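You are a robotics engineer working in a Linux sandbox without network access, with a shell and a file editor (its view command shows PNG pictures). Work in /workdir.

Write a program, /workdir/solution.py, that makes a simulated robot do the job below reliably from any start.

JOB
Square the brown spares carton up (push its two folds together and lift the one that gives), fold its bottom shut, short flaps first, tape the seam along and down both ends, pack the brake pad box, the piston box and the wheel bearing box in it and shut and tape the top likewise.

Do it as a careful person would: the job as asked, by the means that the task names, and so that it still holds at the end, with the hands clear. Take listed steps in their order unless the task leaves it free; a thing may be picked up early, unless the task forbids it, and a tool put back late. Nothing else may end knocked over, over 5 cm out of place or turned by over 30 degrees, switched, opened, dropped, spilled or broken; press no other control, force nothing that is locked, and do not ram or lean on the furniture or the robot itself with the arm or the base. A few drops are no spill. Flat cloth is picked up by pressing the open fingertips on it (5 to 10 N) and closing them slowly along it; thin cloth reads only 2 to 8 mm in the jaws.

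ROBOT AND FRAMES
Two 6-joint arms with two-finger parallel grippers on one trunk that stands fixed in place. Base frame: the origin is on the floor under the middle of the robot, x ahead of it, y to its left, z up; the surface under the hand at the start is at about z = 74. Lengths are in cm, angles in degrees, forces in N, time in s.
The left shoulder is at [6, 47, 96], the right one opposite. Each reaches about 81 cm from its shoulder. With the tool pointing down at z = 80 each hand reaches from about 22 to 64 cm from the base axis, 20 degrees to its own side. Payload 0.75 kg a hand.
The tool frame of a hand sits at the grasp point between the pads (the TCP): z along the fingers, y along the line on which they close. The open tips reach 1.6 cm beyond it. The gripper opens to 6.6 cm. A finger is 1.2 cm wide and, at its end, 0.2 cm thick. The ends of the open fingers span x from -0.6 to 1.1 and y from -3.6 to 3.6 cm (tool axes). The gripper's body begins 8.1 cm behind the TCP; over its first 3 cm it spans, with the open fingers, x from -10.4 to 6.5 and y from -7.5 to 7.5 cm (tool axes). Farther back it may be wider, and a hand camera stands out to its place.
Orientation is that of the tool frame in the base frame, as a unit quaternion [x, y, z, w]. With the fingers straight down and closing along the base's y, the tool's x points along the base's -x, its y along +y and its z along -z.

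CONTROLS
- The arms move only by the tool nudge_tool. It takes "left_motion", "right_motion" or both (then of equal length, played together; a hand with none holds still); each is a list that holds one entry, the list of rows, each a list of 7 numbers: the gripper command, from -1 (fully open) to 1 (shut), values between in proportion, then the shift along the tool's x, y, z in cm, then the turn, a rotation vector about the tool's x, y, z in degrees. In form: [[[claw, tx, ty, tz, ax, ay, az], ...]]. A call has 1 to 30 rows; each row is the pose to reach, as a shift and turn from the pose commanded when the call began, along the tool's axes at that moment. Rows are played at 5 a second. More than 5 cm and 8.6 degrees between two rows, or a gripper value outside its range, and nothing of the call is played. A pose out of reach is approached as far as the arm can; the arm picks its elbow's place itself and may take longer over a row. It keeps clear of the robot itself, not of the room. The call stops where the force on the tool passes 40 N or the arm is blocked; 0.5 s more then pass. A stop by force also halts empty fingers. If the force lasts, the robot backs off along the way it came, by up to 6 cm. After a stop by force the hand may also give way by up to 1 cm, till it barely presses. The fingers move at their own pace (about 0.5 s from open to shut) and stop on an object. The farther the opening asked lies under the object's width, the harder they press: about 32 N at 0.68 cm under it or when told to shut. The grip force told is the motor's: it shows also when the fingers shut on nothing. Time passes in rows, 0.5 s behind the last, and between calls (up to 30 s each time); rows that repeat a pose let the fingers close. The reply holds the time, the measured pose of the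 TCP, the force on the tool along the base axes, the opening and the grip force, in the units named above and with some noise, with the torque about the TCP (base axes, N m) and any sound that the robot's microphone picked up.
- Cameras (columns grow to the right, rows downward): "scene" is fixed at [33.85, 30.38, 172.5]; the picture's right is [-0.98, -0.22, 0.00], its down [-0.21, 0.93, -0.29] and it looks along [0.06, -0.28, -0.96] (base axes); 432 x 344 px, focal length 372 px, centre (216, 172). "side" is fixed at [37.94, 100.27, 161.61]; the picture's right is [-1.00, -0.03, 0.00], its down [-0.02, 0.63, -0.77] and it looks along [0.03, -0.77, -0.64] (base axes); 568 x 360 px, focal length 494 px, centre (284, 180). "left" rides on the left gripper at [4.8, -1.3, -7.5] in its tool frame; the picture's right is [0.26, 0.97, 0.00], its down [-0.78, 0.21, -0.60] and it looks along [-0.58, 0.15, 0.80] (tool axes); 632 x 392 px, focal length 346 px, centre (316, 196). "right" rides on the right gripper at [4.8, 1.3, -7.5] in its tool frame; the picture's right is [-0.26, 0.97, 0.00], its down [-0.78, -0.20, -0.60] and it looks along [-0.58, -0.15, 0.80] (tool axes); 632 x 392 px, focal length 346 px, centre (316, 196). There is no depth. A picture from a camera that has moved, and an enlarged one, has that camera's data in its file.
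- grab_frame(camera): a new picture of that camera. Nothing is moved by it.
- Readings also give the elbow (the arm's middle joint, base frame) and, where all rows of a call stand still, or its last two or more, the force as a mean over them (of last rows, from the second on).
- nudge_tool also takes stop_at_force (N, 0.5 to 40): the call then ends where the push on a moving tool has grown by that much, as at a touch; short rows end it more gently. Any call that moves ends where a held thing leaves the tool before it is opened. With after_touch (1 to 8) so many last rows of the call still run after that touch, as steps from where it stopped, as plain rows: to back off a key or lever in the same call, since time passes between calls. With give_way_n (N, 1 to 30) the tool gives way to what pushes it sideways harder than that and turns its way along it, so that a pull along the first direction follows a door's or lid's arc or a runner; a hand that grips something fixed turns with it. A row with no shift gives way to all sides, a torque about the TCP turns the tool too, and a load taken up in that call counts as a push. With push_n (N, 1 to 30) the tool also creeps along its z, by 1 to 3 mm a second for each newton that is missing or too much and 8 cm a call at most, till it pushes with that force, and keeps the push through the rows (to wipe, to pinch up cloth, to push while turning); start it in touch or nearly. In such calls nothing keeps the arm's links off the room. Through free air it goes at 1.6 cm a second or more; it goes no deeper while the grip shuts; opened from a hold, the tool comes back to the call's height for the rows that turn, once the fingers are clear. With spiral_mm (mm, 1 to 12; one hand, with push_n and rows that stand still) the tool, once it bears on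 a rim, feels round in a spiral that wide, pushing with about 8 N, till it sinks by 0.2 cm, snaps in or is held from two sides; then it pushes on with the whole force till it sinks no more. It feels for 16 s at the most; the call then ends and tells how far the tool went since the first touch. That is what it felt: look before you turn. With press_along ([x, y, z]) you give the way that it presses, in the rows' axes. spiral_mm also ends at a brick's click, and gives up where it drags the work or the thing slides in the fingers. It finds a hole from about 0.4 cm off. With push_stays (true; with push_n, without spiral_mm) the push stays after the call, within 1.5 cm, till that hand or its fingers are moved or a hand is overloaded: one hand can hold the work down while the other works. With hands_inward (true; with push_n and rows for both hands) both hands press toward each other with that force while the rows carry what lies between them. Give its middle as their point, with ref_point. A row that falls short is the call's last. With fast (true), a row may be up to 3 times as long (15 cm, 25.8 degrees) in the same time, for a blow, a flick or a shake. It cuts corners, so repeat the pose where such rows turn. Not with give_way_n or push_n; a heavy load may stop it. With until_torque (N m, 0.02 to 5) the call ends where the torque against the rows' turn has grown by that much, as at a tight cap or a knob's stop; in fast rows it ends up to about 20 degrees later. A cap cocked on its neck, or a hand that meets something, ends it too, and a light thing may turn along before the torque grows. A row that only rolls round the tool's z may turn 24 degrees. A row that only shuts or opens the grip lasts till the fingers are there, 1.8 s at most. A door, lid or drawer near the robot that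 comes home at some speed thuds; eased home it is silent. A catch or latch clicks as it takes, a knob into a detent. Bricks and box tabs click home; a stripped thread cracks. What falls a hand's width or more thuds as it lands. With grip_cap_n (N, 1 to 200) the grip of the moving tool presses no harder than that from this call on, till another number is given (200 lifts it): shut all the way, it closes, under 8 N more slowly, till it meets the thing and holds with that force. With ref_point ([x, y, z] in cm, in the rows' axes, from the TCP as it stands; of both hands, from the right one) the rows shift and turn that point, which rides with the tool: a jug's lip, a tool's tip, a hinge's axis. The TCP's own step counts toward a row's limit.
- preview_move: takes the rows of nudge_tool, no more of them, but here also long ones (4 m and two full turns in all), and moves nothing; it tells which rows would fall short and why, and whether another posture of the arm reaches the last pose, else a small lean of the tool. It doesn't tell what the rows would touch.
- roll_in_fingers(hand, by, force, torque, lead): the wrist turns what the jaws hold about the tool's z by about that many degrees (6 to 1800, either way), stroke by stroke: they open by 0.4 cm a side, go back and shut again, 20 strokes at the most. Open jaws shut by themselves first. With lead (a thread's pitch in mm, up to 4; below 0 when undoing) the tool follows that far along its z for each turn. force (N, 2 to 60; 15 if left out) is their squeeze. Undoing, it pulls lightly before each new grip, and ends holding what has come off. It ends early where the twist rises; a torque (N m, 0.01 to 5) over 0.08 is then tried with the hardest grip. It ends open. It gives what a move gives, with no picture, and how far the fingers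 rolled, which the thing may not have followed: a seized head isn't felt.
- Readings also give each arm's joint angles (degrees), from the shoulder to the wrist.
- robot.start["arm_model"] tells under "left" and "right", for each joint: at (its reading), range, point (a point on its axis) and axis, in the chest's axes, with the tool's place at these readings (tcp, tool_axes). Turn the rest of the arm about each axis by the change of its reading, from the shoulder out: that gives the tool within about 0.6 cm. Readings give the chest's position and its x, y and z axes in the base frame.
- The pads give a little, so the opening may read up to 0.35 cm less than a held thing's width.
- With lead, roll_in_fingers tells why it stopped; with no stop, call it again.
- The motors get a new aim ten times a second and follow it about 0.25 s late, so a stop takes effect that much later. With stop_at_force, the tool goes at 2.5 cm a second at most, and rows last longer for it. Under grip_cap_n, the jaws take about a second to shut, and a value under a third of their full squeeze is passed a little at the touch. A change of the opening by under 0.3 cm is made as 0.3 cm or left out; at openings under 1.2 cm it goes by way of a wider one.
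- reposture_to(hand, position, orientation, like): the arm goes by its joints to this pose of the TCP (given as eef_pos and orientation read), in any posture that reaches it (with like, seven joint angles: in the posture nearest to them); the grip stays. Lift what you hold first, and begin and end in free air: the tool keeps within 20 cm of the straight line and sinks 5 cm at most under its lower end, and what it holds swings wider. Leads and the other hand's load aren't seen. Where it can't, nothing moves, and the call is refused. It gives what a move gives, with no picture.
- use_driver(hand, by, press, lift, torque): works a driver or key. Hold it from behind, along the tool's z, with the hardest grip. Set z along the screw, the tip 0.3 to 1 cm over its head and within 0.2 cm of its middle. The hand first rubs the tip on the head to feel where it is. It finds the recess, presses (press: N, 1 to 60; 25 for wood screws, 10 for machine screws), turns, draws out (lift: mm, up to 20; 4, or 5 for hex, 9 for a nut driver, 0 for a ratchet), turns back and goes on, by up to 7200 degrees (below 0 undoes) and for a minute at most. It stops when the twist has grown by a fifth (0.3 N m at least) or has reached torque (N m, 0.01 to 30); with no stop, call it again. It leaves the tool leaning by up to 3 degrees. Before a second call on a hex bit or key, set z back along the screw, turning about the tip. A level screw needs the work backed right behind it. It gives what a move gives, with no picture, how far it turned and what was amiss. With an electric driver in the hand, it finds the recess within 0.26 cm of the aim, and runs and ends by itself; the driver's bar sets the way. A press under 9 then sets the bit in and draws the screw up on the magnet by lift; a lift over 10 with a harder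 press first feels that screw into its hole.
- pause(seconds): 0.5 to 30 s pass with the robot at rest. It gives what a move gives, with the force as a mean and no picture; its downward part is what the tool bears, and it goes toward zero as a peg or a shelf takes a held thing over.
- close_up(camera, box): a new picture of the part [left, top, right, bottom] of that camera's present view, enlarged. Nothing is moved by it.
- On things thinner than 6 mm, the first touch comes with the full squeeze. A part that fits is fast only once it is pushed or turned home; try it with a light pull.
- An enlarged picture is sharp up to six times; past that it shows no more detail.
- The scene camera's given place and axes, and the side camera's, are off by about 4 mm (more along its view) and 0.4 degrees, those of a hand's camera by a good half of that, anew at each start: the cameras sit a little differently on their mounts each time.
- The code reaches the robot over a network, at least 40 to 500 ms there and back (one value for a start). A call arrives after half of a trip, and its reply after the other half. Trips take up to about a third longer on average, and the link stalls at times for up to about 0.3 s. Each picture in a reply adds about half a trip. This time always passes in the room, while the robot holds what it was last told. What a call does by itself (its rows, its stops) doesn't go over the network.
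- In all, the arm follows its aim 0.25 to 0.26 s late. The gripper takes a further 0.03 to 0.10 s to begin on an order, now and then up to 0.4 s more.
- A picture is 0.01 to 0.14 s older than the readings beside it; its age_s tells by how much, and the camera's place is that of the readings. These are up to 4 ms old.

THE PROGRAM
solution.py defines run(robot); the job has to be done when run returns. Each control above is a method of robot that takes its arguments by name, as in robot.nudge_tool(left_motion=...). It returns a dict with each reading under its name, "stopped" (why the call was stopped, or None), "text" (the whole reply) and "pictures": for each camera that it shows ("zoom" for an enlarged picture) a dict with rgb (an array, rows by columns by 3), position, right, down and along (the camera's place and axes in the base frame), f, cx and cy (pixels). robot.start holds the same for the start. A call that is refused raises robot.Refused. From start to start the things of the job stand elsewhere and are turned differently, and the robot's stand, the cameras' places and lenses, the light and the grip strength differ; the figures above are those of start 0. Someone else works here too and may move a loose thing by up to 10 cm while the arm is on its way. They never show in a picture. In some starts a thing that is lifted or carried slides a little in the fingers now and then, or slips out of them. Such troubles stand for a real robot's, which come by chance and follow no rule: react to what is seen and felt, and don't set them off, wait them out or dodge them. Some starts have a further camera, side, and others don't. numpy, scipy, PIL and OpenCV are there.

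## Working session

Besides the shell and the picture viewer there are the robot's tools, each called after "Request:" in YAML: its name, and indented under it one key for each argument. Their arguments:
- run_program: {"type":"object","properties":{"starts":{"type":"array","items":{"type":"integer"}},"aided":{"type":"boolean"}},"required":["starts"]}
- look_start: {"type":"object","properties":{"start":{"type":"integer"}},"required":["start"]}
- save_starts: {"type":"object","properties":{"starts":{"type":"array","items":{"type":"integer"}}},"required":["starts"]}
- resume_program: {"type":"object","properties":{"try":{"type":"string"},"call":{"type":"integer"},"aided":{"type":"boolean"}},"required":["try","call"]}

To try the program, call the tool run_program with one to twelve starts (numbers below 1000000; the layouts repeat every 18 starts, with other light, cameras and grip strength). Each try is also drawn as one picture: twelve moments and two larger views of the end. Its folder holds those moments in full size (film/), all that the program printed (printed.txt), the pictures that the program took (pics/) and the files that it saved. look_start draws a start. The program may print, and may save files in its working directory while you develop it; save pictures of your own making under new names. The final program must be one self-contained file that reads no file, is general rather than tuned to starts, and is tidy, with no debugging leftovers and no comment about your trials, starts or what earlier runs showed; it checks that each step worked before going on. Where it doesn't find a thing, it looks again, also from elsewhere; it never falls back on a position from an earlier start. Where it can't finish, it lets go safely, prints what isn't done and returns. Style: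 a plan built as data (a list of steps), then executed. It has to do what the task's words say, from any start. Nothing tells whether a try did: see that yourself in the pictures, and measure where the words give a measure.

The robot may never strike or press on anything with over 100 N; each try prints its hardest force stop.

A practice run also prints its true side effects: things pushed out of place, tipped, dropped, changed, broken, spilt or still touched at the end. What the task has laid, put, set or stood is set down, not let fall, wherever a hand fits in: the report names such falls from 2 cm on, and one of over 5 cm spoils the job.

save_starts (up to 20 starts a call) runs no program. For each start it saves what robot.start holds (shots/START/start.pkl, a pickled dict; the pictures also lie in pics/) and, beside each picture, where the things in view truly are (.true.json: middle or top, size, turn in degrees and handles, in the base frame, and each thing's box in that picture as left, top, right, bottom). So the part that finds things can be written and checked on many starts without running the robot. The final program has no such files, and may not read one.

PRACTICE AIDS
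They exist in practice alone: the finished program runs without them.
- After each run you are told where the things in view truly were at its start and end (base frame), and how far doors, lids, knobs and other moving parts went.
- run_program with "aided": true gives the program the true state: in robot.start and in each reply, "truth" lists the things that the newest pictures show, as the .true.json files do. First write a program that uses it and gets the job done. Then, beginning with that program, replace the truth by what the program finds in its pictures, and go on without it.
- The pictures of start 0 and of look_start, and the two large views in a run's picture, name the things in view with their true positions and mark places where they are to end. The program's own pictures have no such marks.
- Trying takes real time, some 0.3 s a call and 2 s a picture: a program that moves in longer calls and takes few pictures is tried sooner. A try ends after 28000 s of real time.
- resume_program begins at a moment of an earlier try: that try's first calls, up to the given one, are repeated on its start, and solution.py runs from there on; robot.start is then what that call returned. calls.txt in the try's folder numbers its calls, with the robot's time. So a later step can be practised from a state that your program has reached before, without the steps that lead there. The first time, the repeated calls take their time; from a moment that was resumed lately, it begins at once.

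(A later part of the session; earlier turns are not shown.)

```bash
cd /workdir && ls src dev && wc -l src/*
```

```text
dev:
across.py
calls.py
dev2.py
dev3.py
dev4.py
dev5.py
dev6.py
e01.py
e02.py
e03.py
e04.py
e05.py
e06.py
e07.py
e08.py
e09.py
e10.py
e11.py
e12.py
e13.py
e14.py
e15.py
e16.py
e17.py
e18.py
e19.py
e20.py
e21.py
e22.py
e23.py
e24.py
e25.py
e26.py
e27.py
e28.py
e29.py
e30.py
e31.py
e32.py
e33.py
e34.py
e35.py
e36.py
e37.py
e38.py
e39.py
e40.py
e41.py
e42.py
e43.py
e44.py
e45.py
e46.py
e47.py
e48.py
e49.py
e50.py
e51.py
e52.py
e53.py
e54.py
e60.py
e61.py
e62.py
e63.py
final.sh
gun.py
last.sh
lib.py
m1.py
m2.py
m3.py
m3b.py
m4.py
m4.sh
m5.py
m6.py
m7.py
mk.sh
mock.py
mock2.py
mock3.py
off.py
off2.py
packsearch.py
packsearch2.py
park.py
peek.py
rect.py
run.py
sheet.py
stand.py
sub.py
sum.py
swept.py
tables.py
x1.py
x2.py
x3.py
x4.py

src:
a_geom.py
b_arm.py
c_room.py
d_cal.py
e_fit.py
f_look.py
g_things.py
h_find.py
i_poses.py
j_job.py
y_plan.py
z_run.py
  133 src/a_geom.py
  266 src/b_arm.py
  148 src/c_room.py
  132 src/d_cal.py
   83 src/e_fit.py
  102 src/f_look.py
  120 src/g_things.py
  191 src/h_find.py
   91 src/i_poses.py
  560 src/j_job.py
   28 src/y_plan.py
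   12 src/z_run.py
 1866 total
```

```bash
cd /workdir && cat src/j_job.py
```

```text
# --------------------------------------------------------------------------- the job
# Where the carton is worked on, chosen for the reach of both arms, and the room that it needs there.
TAPE_PLACE, PACK_PLACE = spot_at(39.7, -15.8, -100, LEVEL), spot_at(40.5, 0.5, -90, LEVEL)
WORK_PLACE = Block(vec(41, -12, LEVEL), np.eye(3), vec(14, 23.5, 9))
# Where the hand goes in the carton with each box: its place, direction and lean, and how it takes the box.
Slot = namedtuple('Slot', 'along across direction lean first_lean ahead depth on')
SLOTS = {BRAKE: Slot(-5, 3.1, 126, 32, 26, 2.2, -0.15, None), PISTON: Slot(5.5, 2.7, 47, 27, 27, 0.8, 0, None),
         BEARING: Slot(-5, 3.1, 126, 32, 32, 1.7, 0.3, BRAKE)}
FLOOR, LOWEST = 0.75, 5.4                   # heights of the carton's inner floor, and of the TCP as deep as the hand fits in


def gap_between(points, blocks):
    """The least level distance of the points from the blocks."""
    return min((np.linalg.norm(np.maximum(np.abs((points - middle) @ axes) - half, 0), axis=1).min()
                for middle, axes, half in blocks), default=np.inf)


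def footprint(spot, size):
    return spot.holds([np.mgrid[-0.5:0.5:5j, -0.5:0.5:3j, 0:1:2j].reshape(3, -1).T * size])[0]


class Job(Watcher):
    """The steps of the job. Each looks first, does what is still to do, and checks the result."""

    def __init__(self, robot):
        super().__init__(robot)
        self.fold_push = 15                 # N; raised when the fold does not give
        self.opened = False                 # whether the folds were pushed before

    def both(self, stages, **options):
        self.move({hand: [stage[hand] for stage in stages] for hand in HANDS}, **options)

    def ready_both(self, stages):
        self.get_ready({hand: [stage[hand] for stage in stages] for hand in HANDS}, CARTON)
        return self.confirm(self.carton, *HANDS)

    @property
    def body(self):
        """The middle of the standing carton's walls."""
        return self.carton.spot.raised(MIDDLES[self.carton.form.stance])

    @property
    def flat_place(self):
        """Where the carton is opened: far enough from the gun to leave the right hand room."""
        return spot_at(40.5, max(-9.5, self.gun.spot.middle[1] + 39.5), -90, LEVEL)

    # ------------------------------------------------------------------ moving the carton
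    def bring(self, goal):
        for play in (1.3, 1.6, 2, 2.5):
            self.see(self.carton)
            if self.carton.spot.near(goal, play, 3 * play):
                return
            if self.carton.form.stance == LYING:
                self.drag(goal)
            elif self.carton.form.stance == BOTTOM_UP:
                self.carry(goal, self.carton.form, (MIDDLES[BOTTOM_UP],) * 2, lift=1.5)
            else:
                self.carry(goal, self.carton.form, (6.5, 6.5), lean=65)
        raise Trouble('the carton could not be brought to its place')

    def drag(self, goal):
        """Slides the lying carton over the table, pressed flat. The left hand helps where it reaches."""
        start, high, paths = self.carton.spot, 15 * sin(self.carton.form.wall), {}
        for hand, point in (('right', (5, 0)), ('left', (-16, -6))):
            at, pull = partial(on_flat, point), 2.5 * unit(goal.at(*point) - start.at(*point))
            ways = [at(start, 11 + high / 2), at(start, 1), at(start), at(start, 0, -4 * Z), at(start, 0, -8 * Z),
                    *[at(start.toward(goal, share), 0, pull - 8 * Z) for share in np.linspace(0.05, 1, 6)],
                    at(goal), at(goal, 5 + high)]
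            if hand == 'right' or self.can(hand, ways, CARTON):
                paths[hand] = ways
        self.get_ready(paths, CARTON)
        self.confirm(self.carton, *paths)
        self.move({hand: ways[1:4] for hand, ways in paths.items()}, speed=1.1, hold=2)
        felt = {hand: (self.arms[hand].point(TIP) - ways[3].p) * Z for hand, ways in paths.items()}
        for part in (slice(4, -2), slice(-2, None)):
            self.move({hand: [way._replace(p=way.p + felt[hand]) for way in ways[part]] for hand, ways in paths.items()},
                      speed=1.1, spin=3, hold=1)
        self.put(self.carton, goal)

    def carry(self, goal, form, heights, rolls=(0, 0), lift=0, lean=86):
        """Takes the carton between both hands to the goal, rolling it about its length on the way."""
        start = self.carton.spot

        def at(share, up, gap=0, push=6):
            height, roll = (a + share * (b - a) for a, b in (heights, rolls))
            return between_hands(start.toward(goal, share), height + up, roll, gap, push, lean)

        take = [at(0, 0, 3.5, 0), at(0, 0, 1, 0), at(0, 0, 0, 0), at(0, 0)]
        bring = [at(share, lift) for share in np.linspace(0, 1, 7)]
        leave = [at(1, 0.1), at(1, 0.1, 0, 0), at(1, 0.1, 3.5, 0)]
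        self.ready_both(take + bring + leave)
        self.both(take[1:], speed=0.7, hold=3)
        self.both(bring, speed=1.5, spin=5)
        self.put(self.carton, goal, form)
        self.both(leave[:1], speed=0.8, hold=1)
        self.both(leave[1:], speed=0.8)

    def square(self):
        """Opens the flat carton by its two folds, and creases it past square so that it stays open."""
        self.see(self.carton)
        if self.carton.form.wall >= SQUARE:
            return
        self.clear_work_place()
        self.bring(self.flat_place)
        self.crease_folds(self.lift_fold())
        self.locate(self.carton)
        if self.carton.form.wall < SQUARE:
            raise Trouble('the carton has not stayed square')

    def fold_stages(self):
        """The lying carton's lower wall, and the stages in which the fingertips come to its folds and lift one.
        Folds that were opened before give at once."""
        spot, wall = self.carton.spot, self.carton.form.wall
        front, middle = Spot(spot.at(-7.5 * cos(wall)), spot.along), max(30, wall + 15)

        def pushing(angle, share=1):
            share *= 1 if wall < FLAT + 2 else min(1, (angle - wall + 10) / 50)
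            return at_folds(front, angle, share * np.interp(angle, [8, 16, 30, 40, 86], [self.fold_push, 11, 8, 6, 2.5]))

        come = [at_folds(front, wall, 0, gap, lift) for gap, lift in ((2, 4), (1.3, 0.5), (0.6, 0.1), (0.4, 0))]
        push = [pushing(wall, share) for share in np.linspace(0.1, 1, 10)] + [pushing(wall + 3), pushing(wall + 6)]
        begin, rise = ([pushing(angle) for angle in np.linspace(*ends, 7)[1:]] for ends in ((wall + 6, middle), (middle, 86)))
        return front, come, push, begin, rise

    def lift_fold(self):
        """Pushes the folds together and lifts the right one till the short walls stand. Returns the lower wall."""
        front, come, push, begin, rise = self.fold_stages()
        views = self.ready_both(come + begin + rise)
        if self.opened:
            self.measure_wall(views)
            front, come, push, begin, rise = self.fold_stages()
        self.opened = True
        self.both(come[1:2], speed=1.2)
        self.both(come[2:], speed=0.4)
        self.both(push[:-2], hold=1)
        self.mark('push')
        self.both(push[-2:], speed=0.2)
        self.mark('give')
        self.both(begin, speed=0.6)
        self.mark('mid')
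        if not -2.5 < (self.astray('right') - self.astray('left')) @ front.along < 1:
            self.fold_push += 3
            self.both([push[3], push[0], *come[1::-1]], speed=0.6)
            raise Trouble('the fold has not given')
        self.both(rise, speed=0.8)
        self.mark('risen')
        return front

    def crease_folds(self, front):
        """Pins the right wall upright and lifts the left fold, so that the walls bend well past square."""
        hinge = Spot(vec(*self.arms['left'].point(LEAD)[:2], LEVEL) + 21.3 * front.along, front.along)
        for angles in ((0,), (5, 10, 15, 20), (30, 37, 43)):
            self.both([past_square(hinge, angle) for angle in angles], speed=0.5, spin=3, hold=2, stop_at_force=20)
            self.mark(f'past{angles[-1]}')
            if angles[-1] < 30 and (self.astray('right')[2] < -0.8 or self.astray('left') @ front.along < -0.9):
                self.both([past_square(hinge, 0, 1), *(at_folds(front, angle) for angle in (80, 60, 40)),
                           at_folds(front, 30, 0, 3), at_folds(front, 30, 0, 3, 6)], speed=1)
                raise Trouble('a fingertip has slipped from its fold')
        self.both([past_square(hinge, angle, 1) for angle in (35, 25, 15, 5, 0)], speed=1.5)
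        self.move({'left': [Way(hinge.at(-25.3, 0, 1.5), at=LEAD)]}, speed=1.5)
        self.move({'right': [Way(hinge.at(up=18), at=LEAD)]}, speed=1)
        self.put(self.carton, Spot(hinge.at(-9.2), hinge.along), Form(LYING, 80))

    def stand_up(self):
        self.see(self.carton)
        if self.carton.form.stance == LYING:
            self.carry(PACK_PLACE, Form(BOTTOM_UP), (7.7, MIDDLES[BOTTOM_UP]), (0, 90), lift=5.5)
            self.locate(self.carton)

    def turn_over(self):
        self.see(self.carton)
        if self.carton.form.stance == BOTTOM_UP:
            self.carry(PACK_PLACE, Form(UPRIGHT), (8.9, 8.9), (-90, 90), lift=4.5)
            self.locate(self.carton)

    # ------------------------------------------------------------------ folding
    def fold(self):
        """Folds the short flaps in, and the long ones over them."""
        self.see(self.carton)
        creases = {'shorts': self.crease_shorts, 'front': partial(self.crease, -1), 'back': partial(self.crease, 1)}
        for flaps, crease in creases.items():
            if not getattr(self.carton.form, flaps):
                self.bring(PACK_PLACE)
                crease()
                if not self.rule_out(self.locate(self.carton), **{flaps: 0}):
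                    self.reshape(**{flaps: 0})
                    raise Trouble('the flaps have not stayed folded')

    def reshape(self, **angles):
        self.put(self.carton, self.carton.spot, self.carton.form._replace(**angles))

    def crease_shorts(self):
        """Folds both short flaps in at once under spread fingertips, which keep the carton square."""
        at = partial(on_short_flaps, self.body, 0)
        come = [at(0, 5.5, lift, push, wall=self.carton.form.wall) for lift, push in ((4.5, 0), (1.5, 0), (0, 0), (-0.1, 1.5))]
        crease = [at(angle, reach, 0, 18 / reach) for angle, reach in
                  ((6, 5.5), (20, 5.5), (35, 5.5), (50, 5.2), (65, 4.7), (80, 4.3), (95, 4), (105, 4))]
        leave = [at(90, 4), at(65, 4, 1), at(45, 3, 2), at(90, -4, 4.5)]
        self.ready_both(come + crease + leave)
        self.both(come[1:2], speed=0.8)
        self.both(come[2:] + crease[:2], speed=0.3)
        self.mark('shorts20')
        self.both(crease[2:], speed=0.6, hold=5)
        self.mark('shorts')
        self.both(leave, speed=1.2)
        self.reshape(wall=90, shorts=PRESSED)

    def crease(self, flap):
        """Holds the short flaps down and creases one long flap over them."""
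        at, shorts = partial(on_short_flaps, self.body, flap), self.carton.form.shorts
        come = [at(90, -4, 4), at(shorts, 3.3, 1.5), at(shorts + 5, 3.3), at(92, 2.8, 0, 4)]
        down = partial(at, 100, 2.5, 0, 6)
        crease = [down(roll) for roll in range(0, 81, 10)] + [down(80, gap) for gap in (6.2, 5.7, 5.2, 4.8, 4.4)]
        leave = [down(80, 5.5), down(80), down(40), down(), at(90, 2.5, 1.5), at(90, -4, 3.5)]
        self.ready_both(come + crease + leave)
        self.both(come[1:], speed=0.7)
        self.mark('astride')
        self.both(crease, speed=0.8, spin=5, hold=3)
        self.both(leave, speed=1.2)
        self.reshape(shorts=85, **{'front' if flap < 0 else 'back': CREASED})

    def shut_flaps(self):
        """Presses both long flaps flat at once; the left hand stays to hold them."""
        body = self.body

        def at(angle, lift=0, push=0):
            (left, down), (right, force) = (on_long_flap(body, flap, along, 5.5, angle, lift, push)
                                            for flap, along in ((-1, 0), (1, 3)))
            return {'left': holding(body)._replace(p=left, force=down),
                    'right': Way(right, leaning(-body.along, 45), SHUT, force, PAD)}

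        come = [at(25, 4), at(28, 0.8)]
        press = [at(angle, 0, push) for angle, push in ((31, 0.5), (40, 1.3), (52, 2.3), (65, 3.3), (78, 4), (90, 5))]
        hold = [holding(body, across=2, lift=0.5, push=3), holding(body, across=2, push=8), holding(body)]
        leave = [at(90, lift)['right'] for lift in (0, 3, 8)]
        self.ready_both(come + press + [{'left': left, 'right': right} for left, right in zip(hold, leave)])
        self.both(come[1:], speed=1.2)
        self.both(press, speed=0.6)
        self.mark('pressed')
        self.move({'left': hold}, speed=0.6, hold=1)
        self.move({'right': leave}, speed=1.5)
        self.reshape(front=90, back=90)
        if not self.shows_shut(self.locate(self.carton, self.end_views())):
            raise Trouble('the flaps are not held shut')

    def shows_shut(self, views):
        return self.carton.form.front == 90 and all(self.rule_out(views, back=angle) for angle in (CREASED, PRESSED))

    def end_views(self):
        """Low pictures of the carton's ends by the hands that are free."""
        body = self.body
        return [view for hand, side in SIDES.items() for view in self.views_from(
            hand, (self.viewpoint(hand, body.at(-side * far, -aside, up), body.at(-side * 7, 0, 4), spin)
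                   for far, aside, up in ((32, 6, 22), (28, 8, 26), (24, 8, 28)) for spin in (0, 40, -40)))]

    # ------------------------------------------------------------------ taping
    def tape(self):
        """Lays one strip up one end, along the seam and down the other end."""
        if self.carton.form.back == 90 and self.tape_shows():
            return
        self.see(self.gun)
        self.bring(TAPE_PLACE)
        self.shut_flaps()
        self.take_gun()
        self.start_strip()
        self.end_strip()
        self.return_gun()
        self.move({'left': [holding(self.body, -2, 0.5, 0, 0), holding(self.body, -2, 0, 9, 0)]}, speed=1.5)
        if not self.tape_shows():
            raise Trouble('the tape does not hold the seam and both ends')

    def roller(self, *place, **options):
        return with_roller(self.arms['right'].hold, self.body, *place, **options)

    def take_gun(self):
        """Lifts the gun by its handle, so that it swings down in the fingers and hangs from them."""
        arm, at = self.arms['right'], partial(on_gun, self.gun.spot, GRIP)
        come = [at(0, 4, 7)._replace(claw=OPEN), at(0, 4, 0.2)]
        rise = [at(tilt, 4 + tilt / 2, 0.2) for tilt in (10, 20, 30, 40, 50, 58)] + [at(58, 34, 6)]
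        self.get_ready({'right': come + rise}, GUN)
        self.confirm(self.gun, 'right')
        self.grasp('right', self.gun, self.gun.spot, come[1], 2.1, 200)
        arm.load = GUN_MASS / 2, np.zeros(3)
        self.move({'right': rise}, speed=1.8)
        arm.hold = Hold(self.gun, PINCH, 95)
        lean = 34
        for play in (3, 3, 4, 8):
            self.see_gun()
            lack = PIVOT - arm.hold.pivot
            if lack < play:
                return
            lean += min(lack, 18)
            self.move({'right': [at(58, lean, lean / 2 - 11)]}, spin=2, hold=2)
            arm.hold = arm.hold.moved(0, 0, min(lack, 18))
        raise Trouble('the tape gun does not hang as it should')

    def see_gun(self):
        arm = self.arms['right']
        self.see_hold('right')
        arm.load = GUN_MASS, arm.hold.points(GUN_MIDDLE)

    def return_gun(self):
        """Stands the gun on its nose and lays it down where it lay."""
        arm, spot = self.arms['right'], self.gun.spot
        lean = min(arm.hold.pivot - 64, 46)

        def at(share, lift=0.2):
            grip = share * (arm.hold.pinch - PIN @ arm.hold.axes) + (1 - share) * (GRIP - X)
            tilt = share * (arm.hold.pivot - lean)
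            return on_gun(spot, grip, tilt, np.interp(tilt, [0, 64], [4, lean]), lift)

        self.get_ready({'right': [at(1, 7), at(1, 1)]}, 'table')
        with suppress(Trouble):
            self.see_gun()
        self.move({'right': [at(1, 1)]}, speed=1.5, spin=4)
        arm.load = GUN_MASS / 2, np.zeros(3)
        self.move({'right': [at(share) for share in np.linspace(0.88, 0, 8)]}, speed=1.5)
        self.release('right', spot, at(0, 8))

    def start_strip(self):
        """Sticks the tape to the left end and rolls it up and along the seam."""
        roller, hold = self.roller, partial(holding, self.body)
        self.move({'right': [roller(26, 0, 20, across=7), roller(15, 3, 35, across=9), roller(0, 3, 45, across=11),
                             roller(-14, 3, 45, across=9), roller(-15.5, 2, 38)]})
        self.see_gun()
        self.move({'right': [roller(-14.2, -1, 28), roller(-13.2, -6.2, 14)]}, speed=1.5)
        self.settle('right')
        self.mark('wall')
        self.heard = ''
        self.move({'right': [roller(-11.85, up, 14, (push, 0)) for up, push in ((-6.2, 0), (-5.9, 4), (-5.5, 7.5))]},
                  speed=0.4, hold=4)
        self.mark('stick')
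        self.move({'right': [roller(-11.85, -4, 17, (6.5, 1.5)), roller(-11.85, -1.6, 22, (5.5, 1.5))]}, speed=0.4)
        self.mark('up')
        self.move({'right': [roller(-11.85, -0.3, 24, (3.5, 1.5)), roller(-11.6, 1, 24, (2.5, 0.5)),
                             roller(-10.6, 1.2, 24, (2, -0.5)), roller(-8.4, 1, 24, (2, -2.5))]}, speed=0.3)
        self.mark('edge')
        self.check_tape()
        self.move({'left': [Way(None), hold(0, 0.5, 0.8, 0), hold(0, -6.2, 0.8, 0), hold(0, -6.2, 0, 11)]}, speed=1)
        self.move({'right': [roller(along, 1, slant, (3.5, -push))
                             for along, slant, push in ((-7.5, 24, 3), (-6, 24, 7), (0, 27, 7), (8, 34, 7))]}, speed=0.6)
        self.mark('top')
        self.check_tape()

    def check_tape(self):
        if 'rip' not in self.heard.split('snap')[-1]:
            raise Trouble('the tape does not come off the roll')

    def end_strip(self):
        """Rolls the tape over the right edge and down that end, and cuts it there."""
        roller, hold = self.roller, partial(holding, self.body)
        self.move({'left': [hold(0, -6.2, 0, 0), hold(0, -6.2, 1, 0), hold(-2, 0.5, 1, 0), hold(-2, 0.5)]}, speed=1)
        self.move({'right': [roller(9.5, 1, 40, (3.5, -7)), roller(11, 1, 44, (2.5, -3)), roller(13.2, 1, 48, (1, 0)),
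                             roller(13.2, -0.8, 54)]}, speed=0.4, spin=2)
        self.mark('off')
        self.settle('right')
        self.move({'right': [roller(11.85, -1.3, 54), roller(11.85, -1.3, 54, (-5, -1))]}, speed=0.4, hold=2)
        self.mark('over')
        self.heard, depth, arm = '', 4, self.arms['right']
        for slant in (54, 50, 44, 38, 30):
            self.move({'right': [roller(11.85, -depth, slant, (-5, -1.5))]}, speed=0.4, spin=2)
            self.mark(f'down{slant}')
            if 'snap' in self.heard:
                break
            depth += np.clip(arm.point(arm.at)[2] - self.body.at(up=5.25 - 5.5)[2], 0, 1.5)
        self.move({'right': [roller(11.85, -depth, slant), roller(14.5, -depth + 0.5, slant), roller(19, 1, 25)]}, speed=1)

    def tape_shows(self):
        """Tells whether the carton's flaps are shut under a strip that runs along the seam and down each end."""
        views = self.locate(self.carton, self.end_views())
        body = self.body

        def contrast(view, along, up):
            """How much stronger the colour is on the strip's track than on the card beside it; glare may wash it out."""
            points = vec([body.at(along, across, up) for across in (-3.4, 3.4, -1.7, -0.9, 0.9, 1.7)])
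            strength = cv2.remap(cv2.blur(view.tints[1], (3, 3)), np.float32(view.pixels(points)), None, cv2.INTER_LINEAR)[0]
            faced = up > 5 or (view.place - body.middle) @ body.along / along > 1.5
            return strength[2:].max() / strength[:2].max() if faced and strength[:2].min() > 0.07 else 0

        track = [(along, 5.3) for along in range(-10, 11, 2)] + list(product((-10.9, 10.9), (4.3, 2.5, 0.6)))
        self.last_shares = [max(contrast(view, *point) for view in views) for point in track]
        return self.shows_shut(views) and all(any(contrast(view, *point) > 1.33 for view in views) for point in track)

    # ------------------------------------------------------------------ boxes
    def grasp(self, hand, thing, spot, way, width, squeeze):
        arm = self.arms[hand]
        self.move({hand: [way]}, speed=1.5)
        self.move({hand: [Way(None, claw=SHUT)]}, hold=5, grip_cap_n=squeeze)
        if abs(self.width(hand) - width) > 0.6:
            raise Trouble(f'the fingers have not closed on the {thing.name}')
        p, R = arm.pose
        arm.hold = Hold(thing, (p + R @ PIN - spot.middle) @ spot.axes * (1, 0, 1), heading((-R[2, 2], -R[2, 0])))
        thing.spot = spot
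        del self.blocks[thing.name]

    def release(self, hand, spot, away, claw=OPEN):
        arm = self.arms[hand]
        thing, arm.hold, arm.load = arm.hold.thing, None, None
        self.move({hand: [Way(None, claw=claw)]}, hold=4)
        self.put(thing, spot)
        self.move({hand: [away._replace(claw=claw)]}, speed=1.5)

    def pick(self, hand, box, spot, ways):
        self.get_ready({hand: ways}, box.name)
        self.confirm(box, hand)
        self.grasp(hand, box, spot, ways[1], box.form[1], 15)
        self.move({hand: ways[2:]}, speed=1.5)

    def set_down(self, hand, spots):
        """Sets the held box level on the table, at the first of the spots that the hand can get to."""
        arm = self.arms[hand]
        for spot in spots:
            if self.can(hand, ways := with_box(arm.hold, spot)[:3], 'table', room=0):
                self.get_ready({hand: ways}, 'table')
                with suppress(Trouble):
                    self.see_hold(hand)
                _, low, down, away = with_box(arm.hold, spot)
                self.move({hand: [low, down]}, speed=1, hold=1)
                return self.release(hand, spot, away)
        raise Trouble(f'there is no place to set the {arm.hold.thing.name} down')

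    def into_carton(self, box, spot, height=LOWEST):
        slot = SLOTS[box.name]
        R = leaning(about_z(slot.direction) @ spot.along, slot.lean)
        return [Way(spot.at(slot.along, slot.across, up), R) for up in (19 + box.form[2], height)]

    def packing_grasps(self, box, spot, carton):
        """Hands and ways that take a box standing at the spot as its place in the carton needs."""
        slot, grasps, blocks = SLOTS[box.name], [], self.blocks
        self.blocks = {**blocks, CARTON: blocks_round(carton, Carton.shape_of(Form(UPRIGHT)))}
        for hand in HANDS:
            for end in spot.both_ways:
                ways = on_box(end, slot.first_lean, min(slot.ahead, box.form[0] / 4), box.form[2] - slot.depth)
                if self.can(hand, ways, box.name) and self.can(hand, self.into_carton(box, carton), CARTON, *BOXES):
                    grasps.append((hand, end, ways))
        self.blocks = blocks
        return grasps

    def in_the_way(self, spot, size, more=0):
        track = [block for share in (0, 0.33, 0.67, 1)
                 for block in blocks_round(self.carton.spot.toward(self.flat_place, share), [np.vstack(self.carton.shape)])]
        left_hand = Block(self.flat_place.at(-26.5, 0.5), np.eye(3), vec(5.5, 10, 9))
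        return gap_between(footprint(spot, size), [WORK_PLACE, left_hand, *track]) < 0.5 + more

    def clear_work_place(self):
        """Sets aside the boxes that are in the way of the work, or that could not be packed from where they stand."""
        boxes = sorted((self.things[name] for name in BOXES), key=lambda box: -box.spot.middle[1])
        for box in boxes:
            if self.in_the_way(box.spot, box.form) or not self.packing_grasps(box, box.spot, PACK_PLACE):
                self.see(box)
                if not self.set_aside(box) and self.in_the_way(box.spot, box.form):
                    raise Trouble(f'there is no way to set the {box.name} aside')

    def set_aside(self, box):
        """Moves a box out of the way, to where it can be packed from; one hand may pass it to the other by way of
        the table. Tells whether there was a way."""
        def final(hand, spot):
            return not self.in_the_way(spot, box.form, 1) and self.packing_grasps(box, spot, PACK_PLACE)

        def passing(hand, spot):
            return any(self.can(OTHER[hand], on_box(end, 20, 0, box.form[2] - 2), box.name) for end in spot.both_ways)

        return any(self.shift(box, tilts, final) or self.shift(box, tilts, passing) and self.shift(box, [0], final)
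                   for tilts in ([0], [-9, 9], [-17, 17]))

    def shift(self, box, tilts, suits):
        """Moves a box to the nearest free spot that suits. Tells whether there was one."""
        height, grasps = max(2.3, box.form[2] - 1.2), {}
        for ahead, lean, hand, end, tilt in product((0, -box.form[0] / 4), (20, 35, 5, 48), HANDS, box.spot.both_ways, tilts):
            if self.can(hand, ways := on_box(end, lean, ahead, height, tilt), box.name):
                grasps.setdefault((hand, lean), (end, ahead, ways))
        for spot in self.free_spots(box) if grasps else []:
            for (hand, lean), (end, ahead, ways) in grasps.items():
                if self.can(hand, on_box(spot, lean, ahead, height), box.name):
                    if not suits(hand, spot):
                        break
                    self.pick(hand, box, end, ways)
                    self.set_down(hand, [spot])
                    self.locate(box)
                    return True
        return False

    def free_spots(self, box):
        """Spots of the table with room for a box, the roomy and near ones first, in a slightly random order."""
        others = [block for name, blocks in self.blocks.items() if name not in ('table', 'platform', box.name)
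                  for block in blocks]
        places = sorted(((x, y) for x in range(24, 65, 2) for y in range(-40, 60, 2)),
                        key=lambda place: np.linalg.norm(place - box.spot.middle[:2]) + 2 * self.dice.random())
        for room in (3, 1.5):
            for x, y in places:
                for direction in (-30, 0, -60, 30, -90, 60, 90):
                    spot = spot_at(x, y, direction, LEVEL)
                    points = footprint(spot, box.form)
                    if gap_between(points, others) > room and self.table_round(points) > room:
                        yield spot

    def pack(self, name):
        box, slot = self.things[name], SLOTS[name]
        self.bring(PACK_PLACE)
        if not box.fresh and self.lies_in_carton(box):
            return
        self.locate(box)
        if not self.packing_grasps(box, box.spot, self.carton.spot) and not self.set_aside(box):
            self.bring(TAPE_PLACE)
            self.set_aside(box)
            self.bring(PACK_PLACE)
        grasps = self.packing_grasps(box, box.spot, self.carton.spot)
        if not grasps:
            raise Trouble(f'the {name} cannot be taken as the carton needs')
        hand, end, ways = grasps[0]
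        arm = self.arms[hand]
        self.pick(hand, box, end, ways)
        self.get_ready({hand: self.into_carton(box, self.carton.spot)}, CARTON, 'table')
        slide, _, swing = self.see_hold(hand)
        if abs(slide) > 1 or abs(swing) > 12:
            raise Trouble(f'the {name} has slid in the fingers')
        below = -(arm.hold.points(box.shape[0]) @ arm.pose_of(arm.aim)[1].T)[:, 2].min()
        floor = FLOOR + (self.things[slot.on].form[2] if slot.on else 0)
        above, down = self.into_carton(box, self.carton.spot, max(LOWEST, floor + below))
        self.move({hand: [down]}, speed=1.2, hold=2)
        self.release(hand, self.carton.spot, above, max(OPEN, claw_for(self.width(hand) + 1)))
        del self.blocks[name]
        if not self.lies_in_carton(box):
            raise Trouble(f'the {name} does not show in the carton')

    def lies_in_carton(self, box):
        views = self.locate(self.carton)
        inside = self.carton.spot.holds([CORNERS * (10, 7, 4) + 5 * Z])
        return max((likeness(view, box.colours)[cover(view, inside) > 0] > 0.5).sum() for view in views) > 400

    # ------------------------------------------------------------------ ending
    def withdraw(self):
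        for hand in HANDS:
            self.stand_back(hand)

    def recover(self):
        """Puts down what the hands hold, and takes them away from the work."""
        for thing in self.things.values():
            thing.fresh = False
        for hand in reversed(HANDS):
            arm = self.arms[hand]
            self.move({hand: [Way(None)]}, hold=6)
            if arm.hold and self.width(hand) < 1:
                self.put(arm.hold.thing, arm.hold.thing.spot)
                arm.hold = arm.load = None
            self.back_off(hand)
            if arm.hold and arm.hold.thing is self.gun:
                self.return_gun()
            elif arm.hold:
                self.set_down(hand, chain([arm.hold.thing.spot], self.free_spots(arm.hold.thing)))

    def back_off(self, hand):
        """Takes a hand that is close to something a little way off, in the direction that frees it most."""
        arm, clearance = self.arms[hand], self.gauge(hand, ['table'])
        p, R = arm.pose_of(arm.aim)
        shifts = [3 * unit(shift) for shift in (-R[:, 2], Z, *(Z + about_z(angle) @ X * 2 for angle in range(0, 360, 45)))]
        ends = [(q, shift) for shift in shifts if (q := arm.nearest(p + shift, R, arm.aim)) is not None and arm.room(q) > 2]
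        if ends and self.gauge(hand)(arm.aim) < 2:
            self.move({hand: [Way(p + max(ends, key=lambda end: min(3, clearance(end[0])))[1])]}, speed=1)
```

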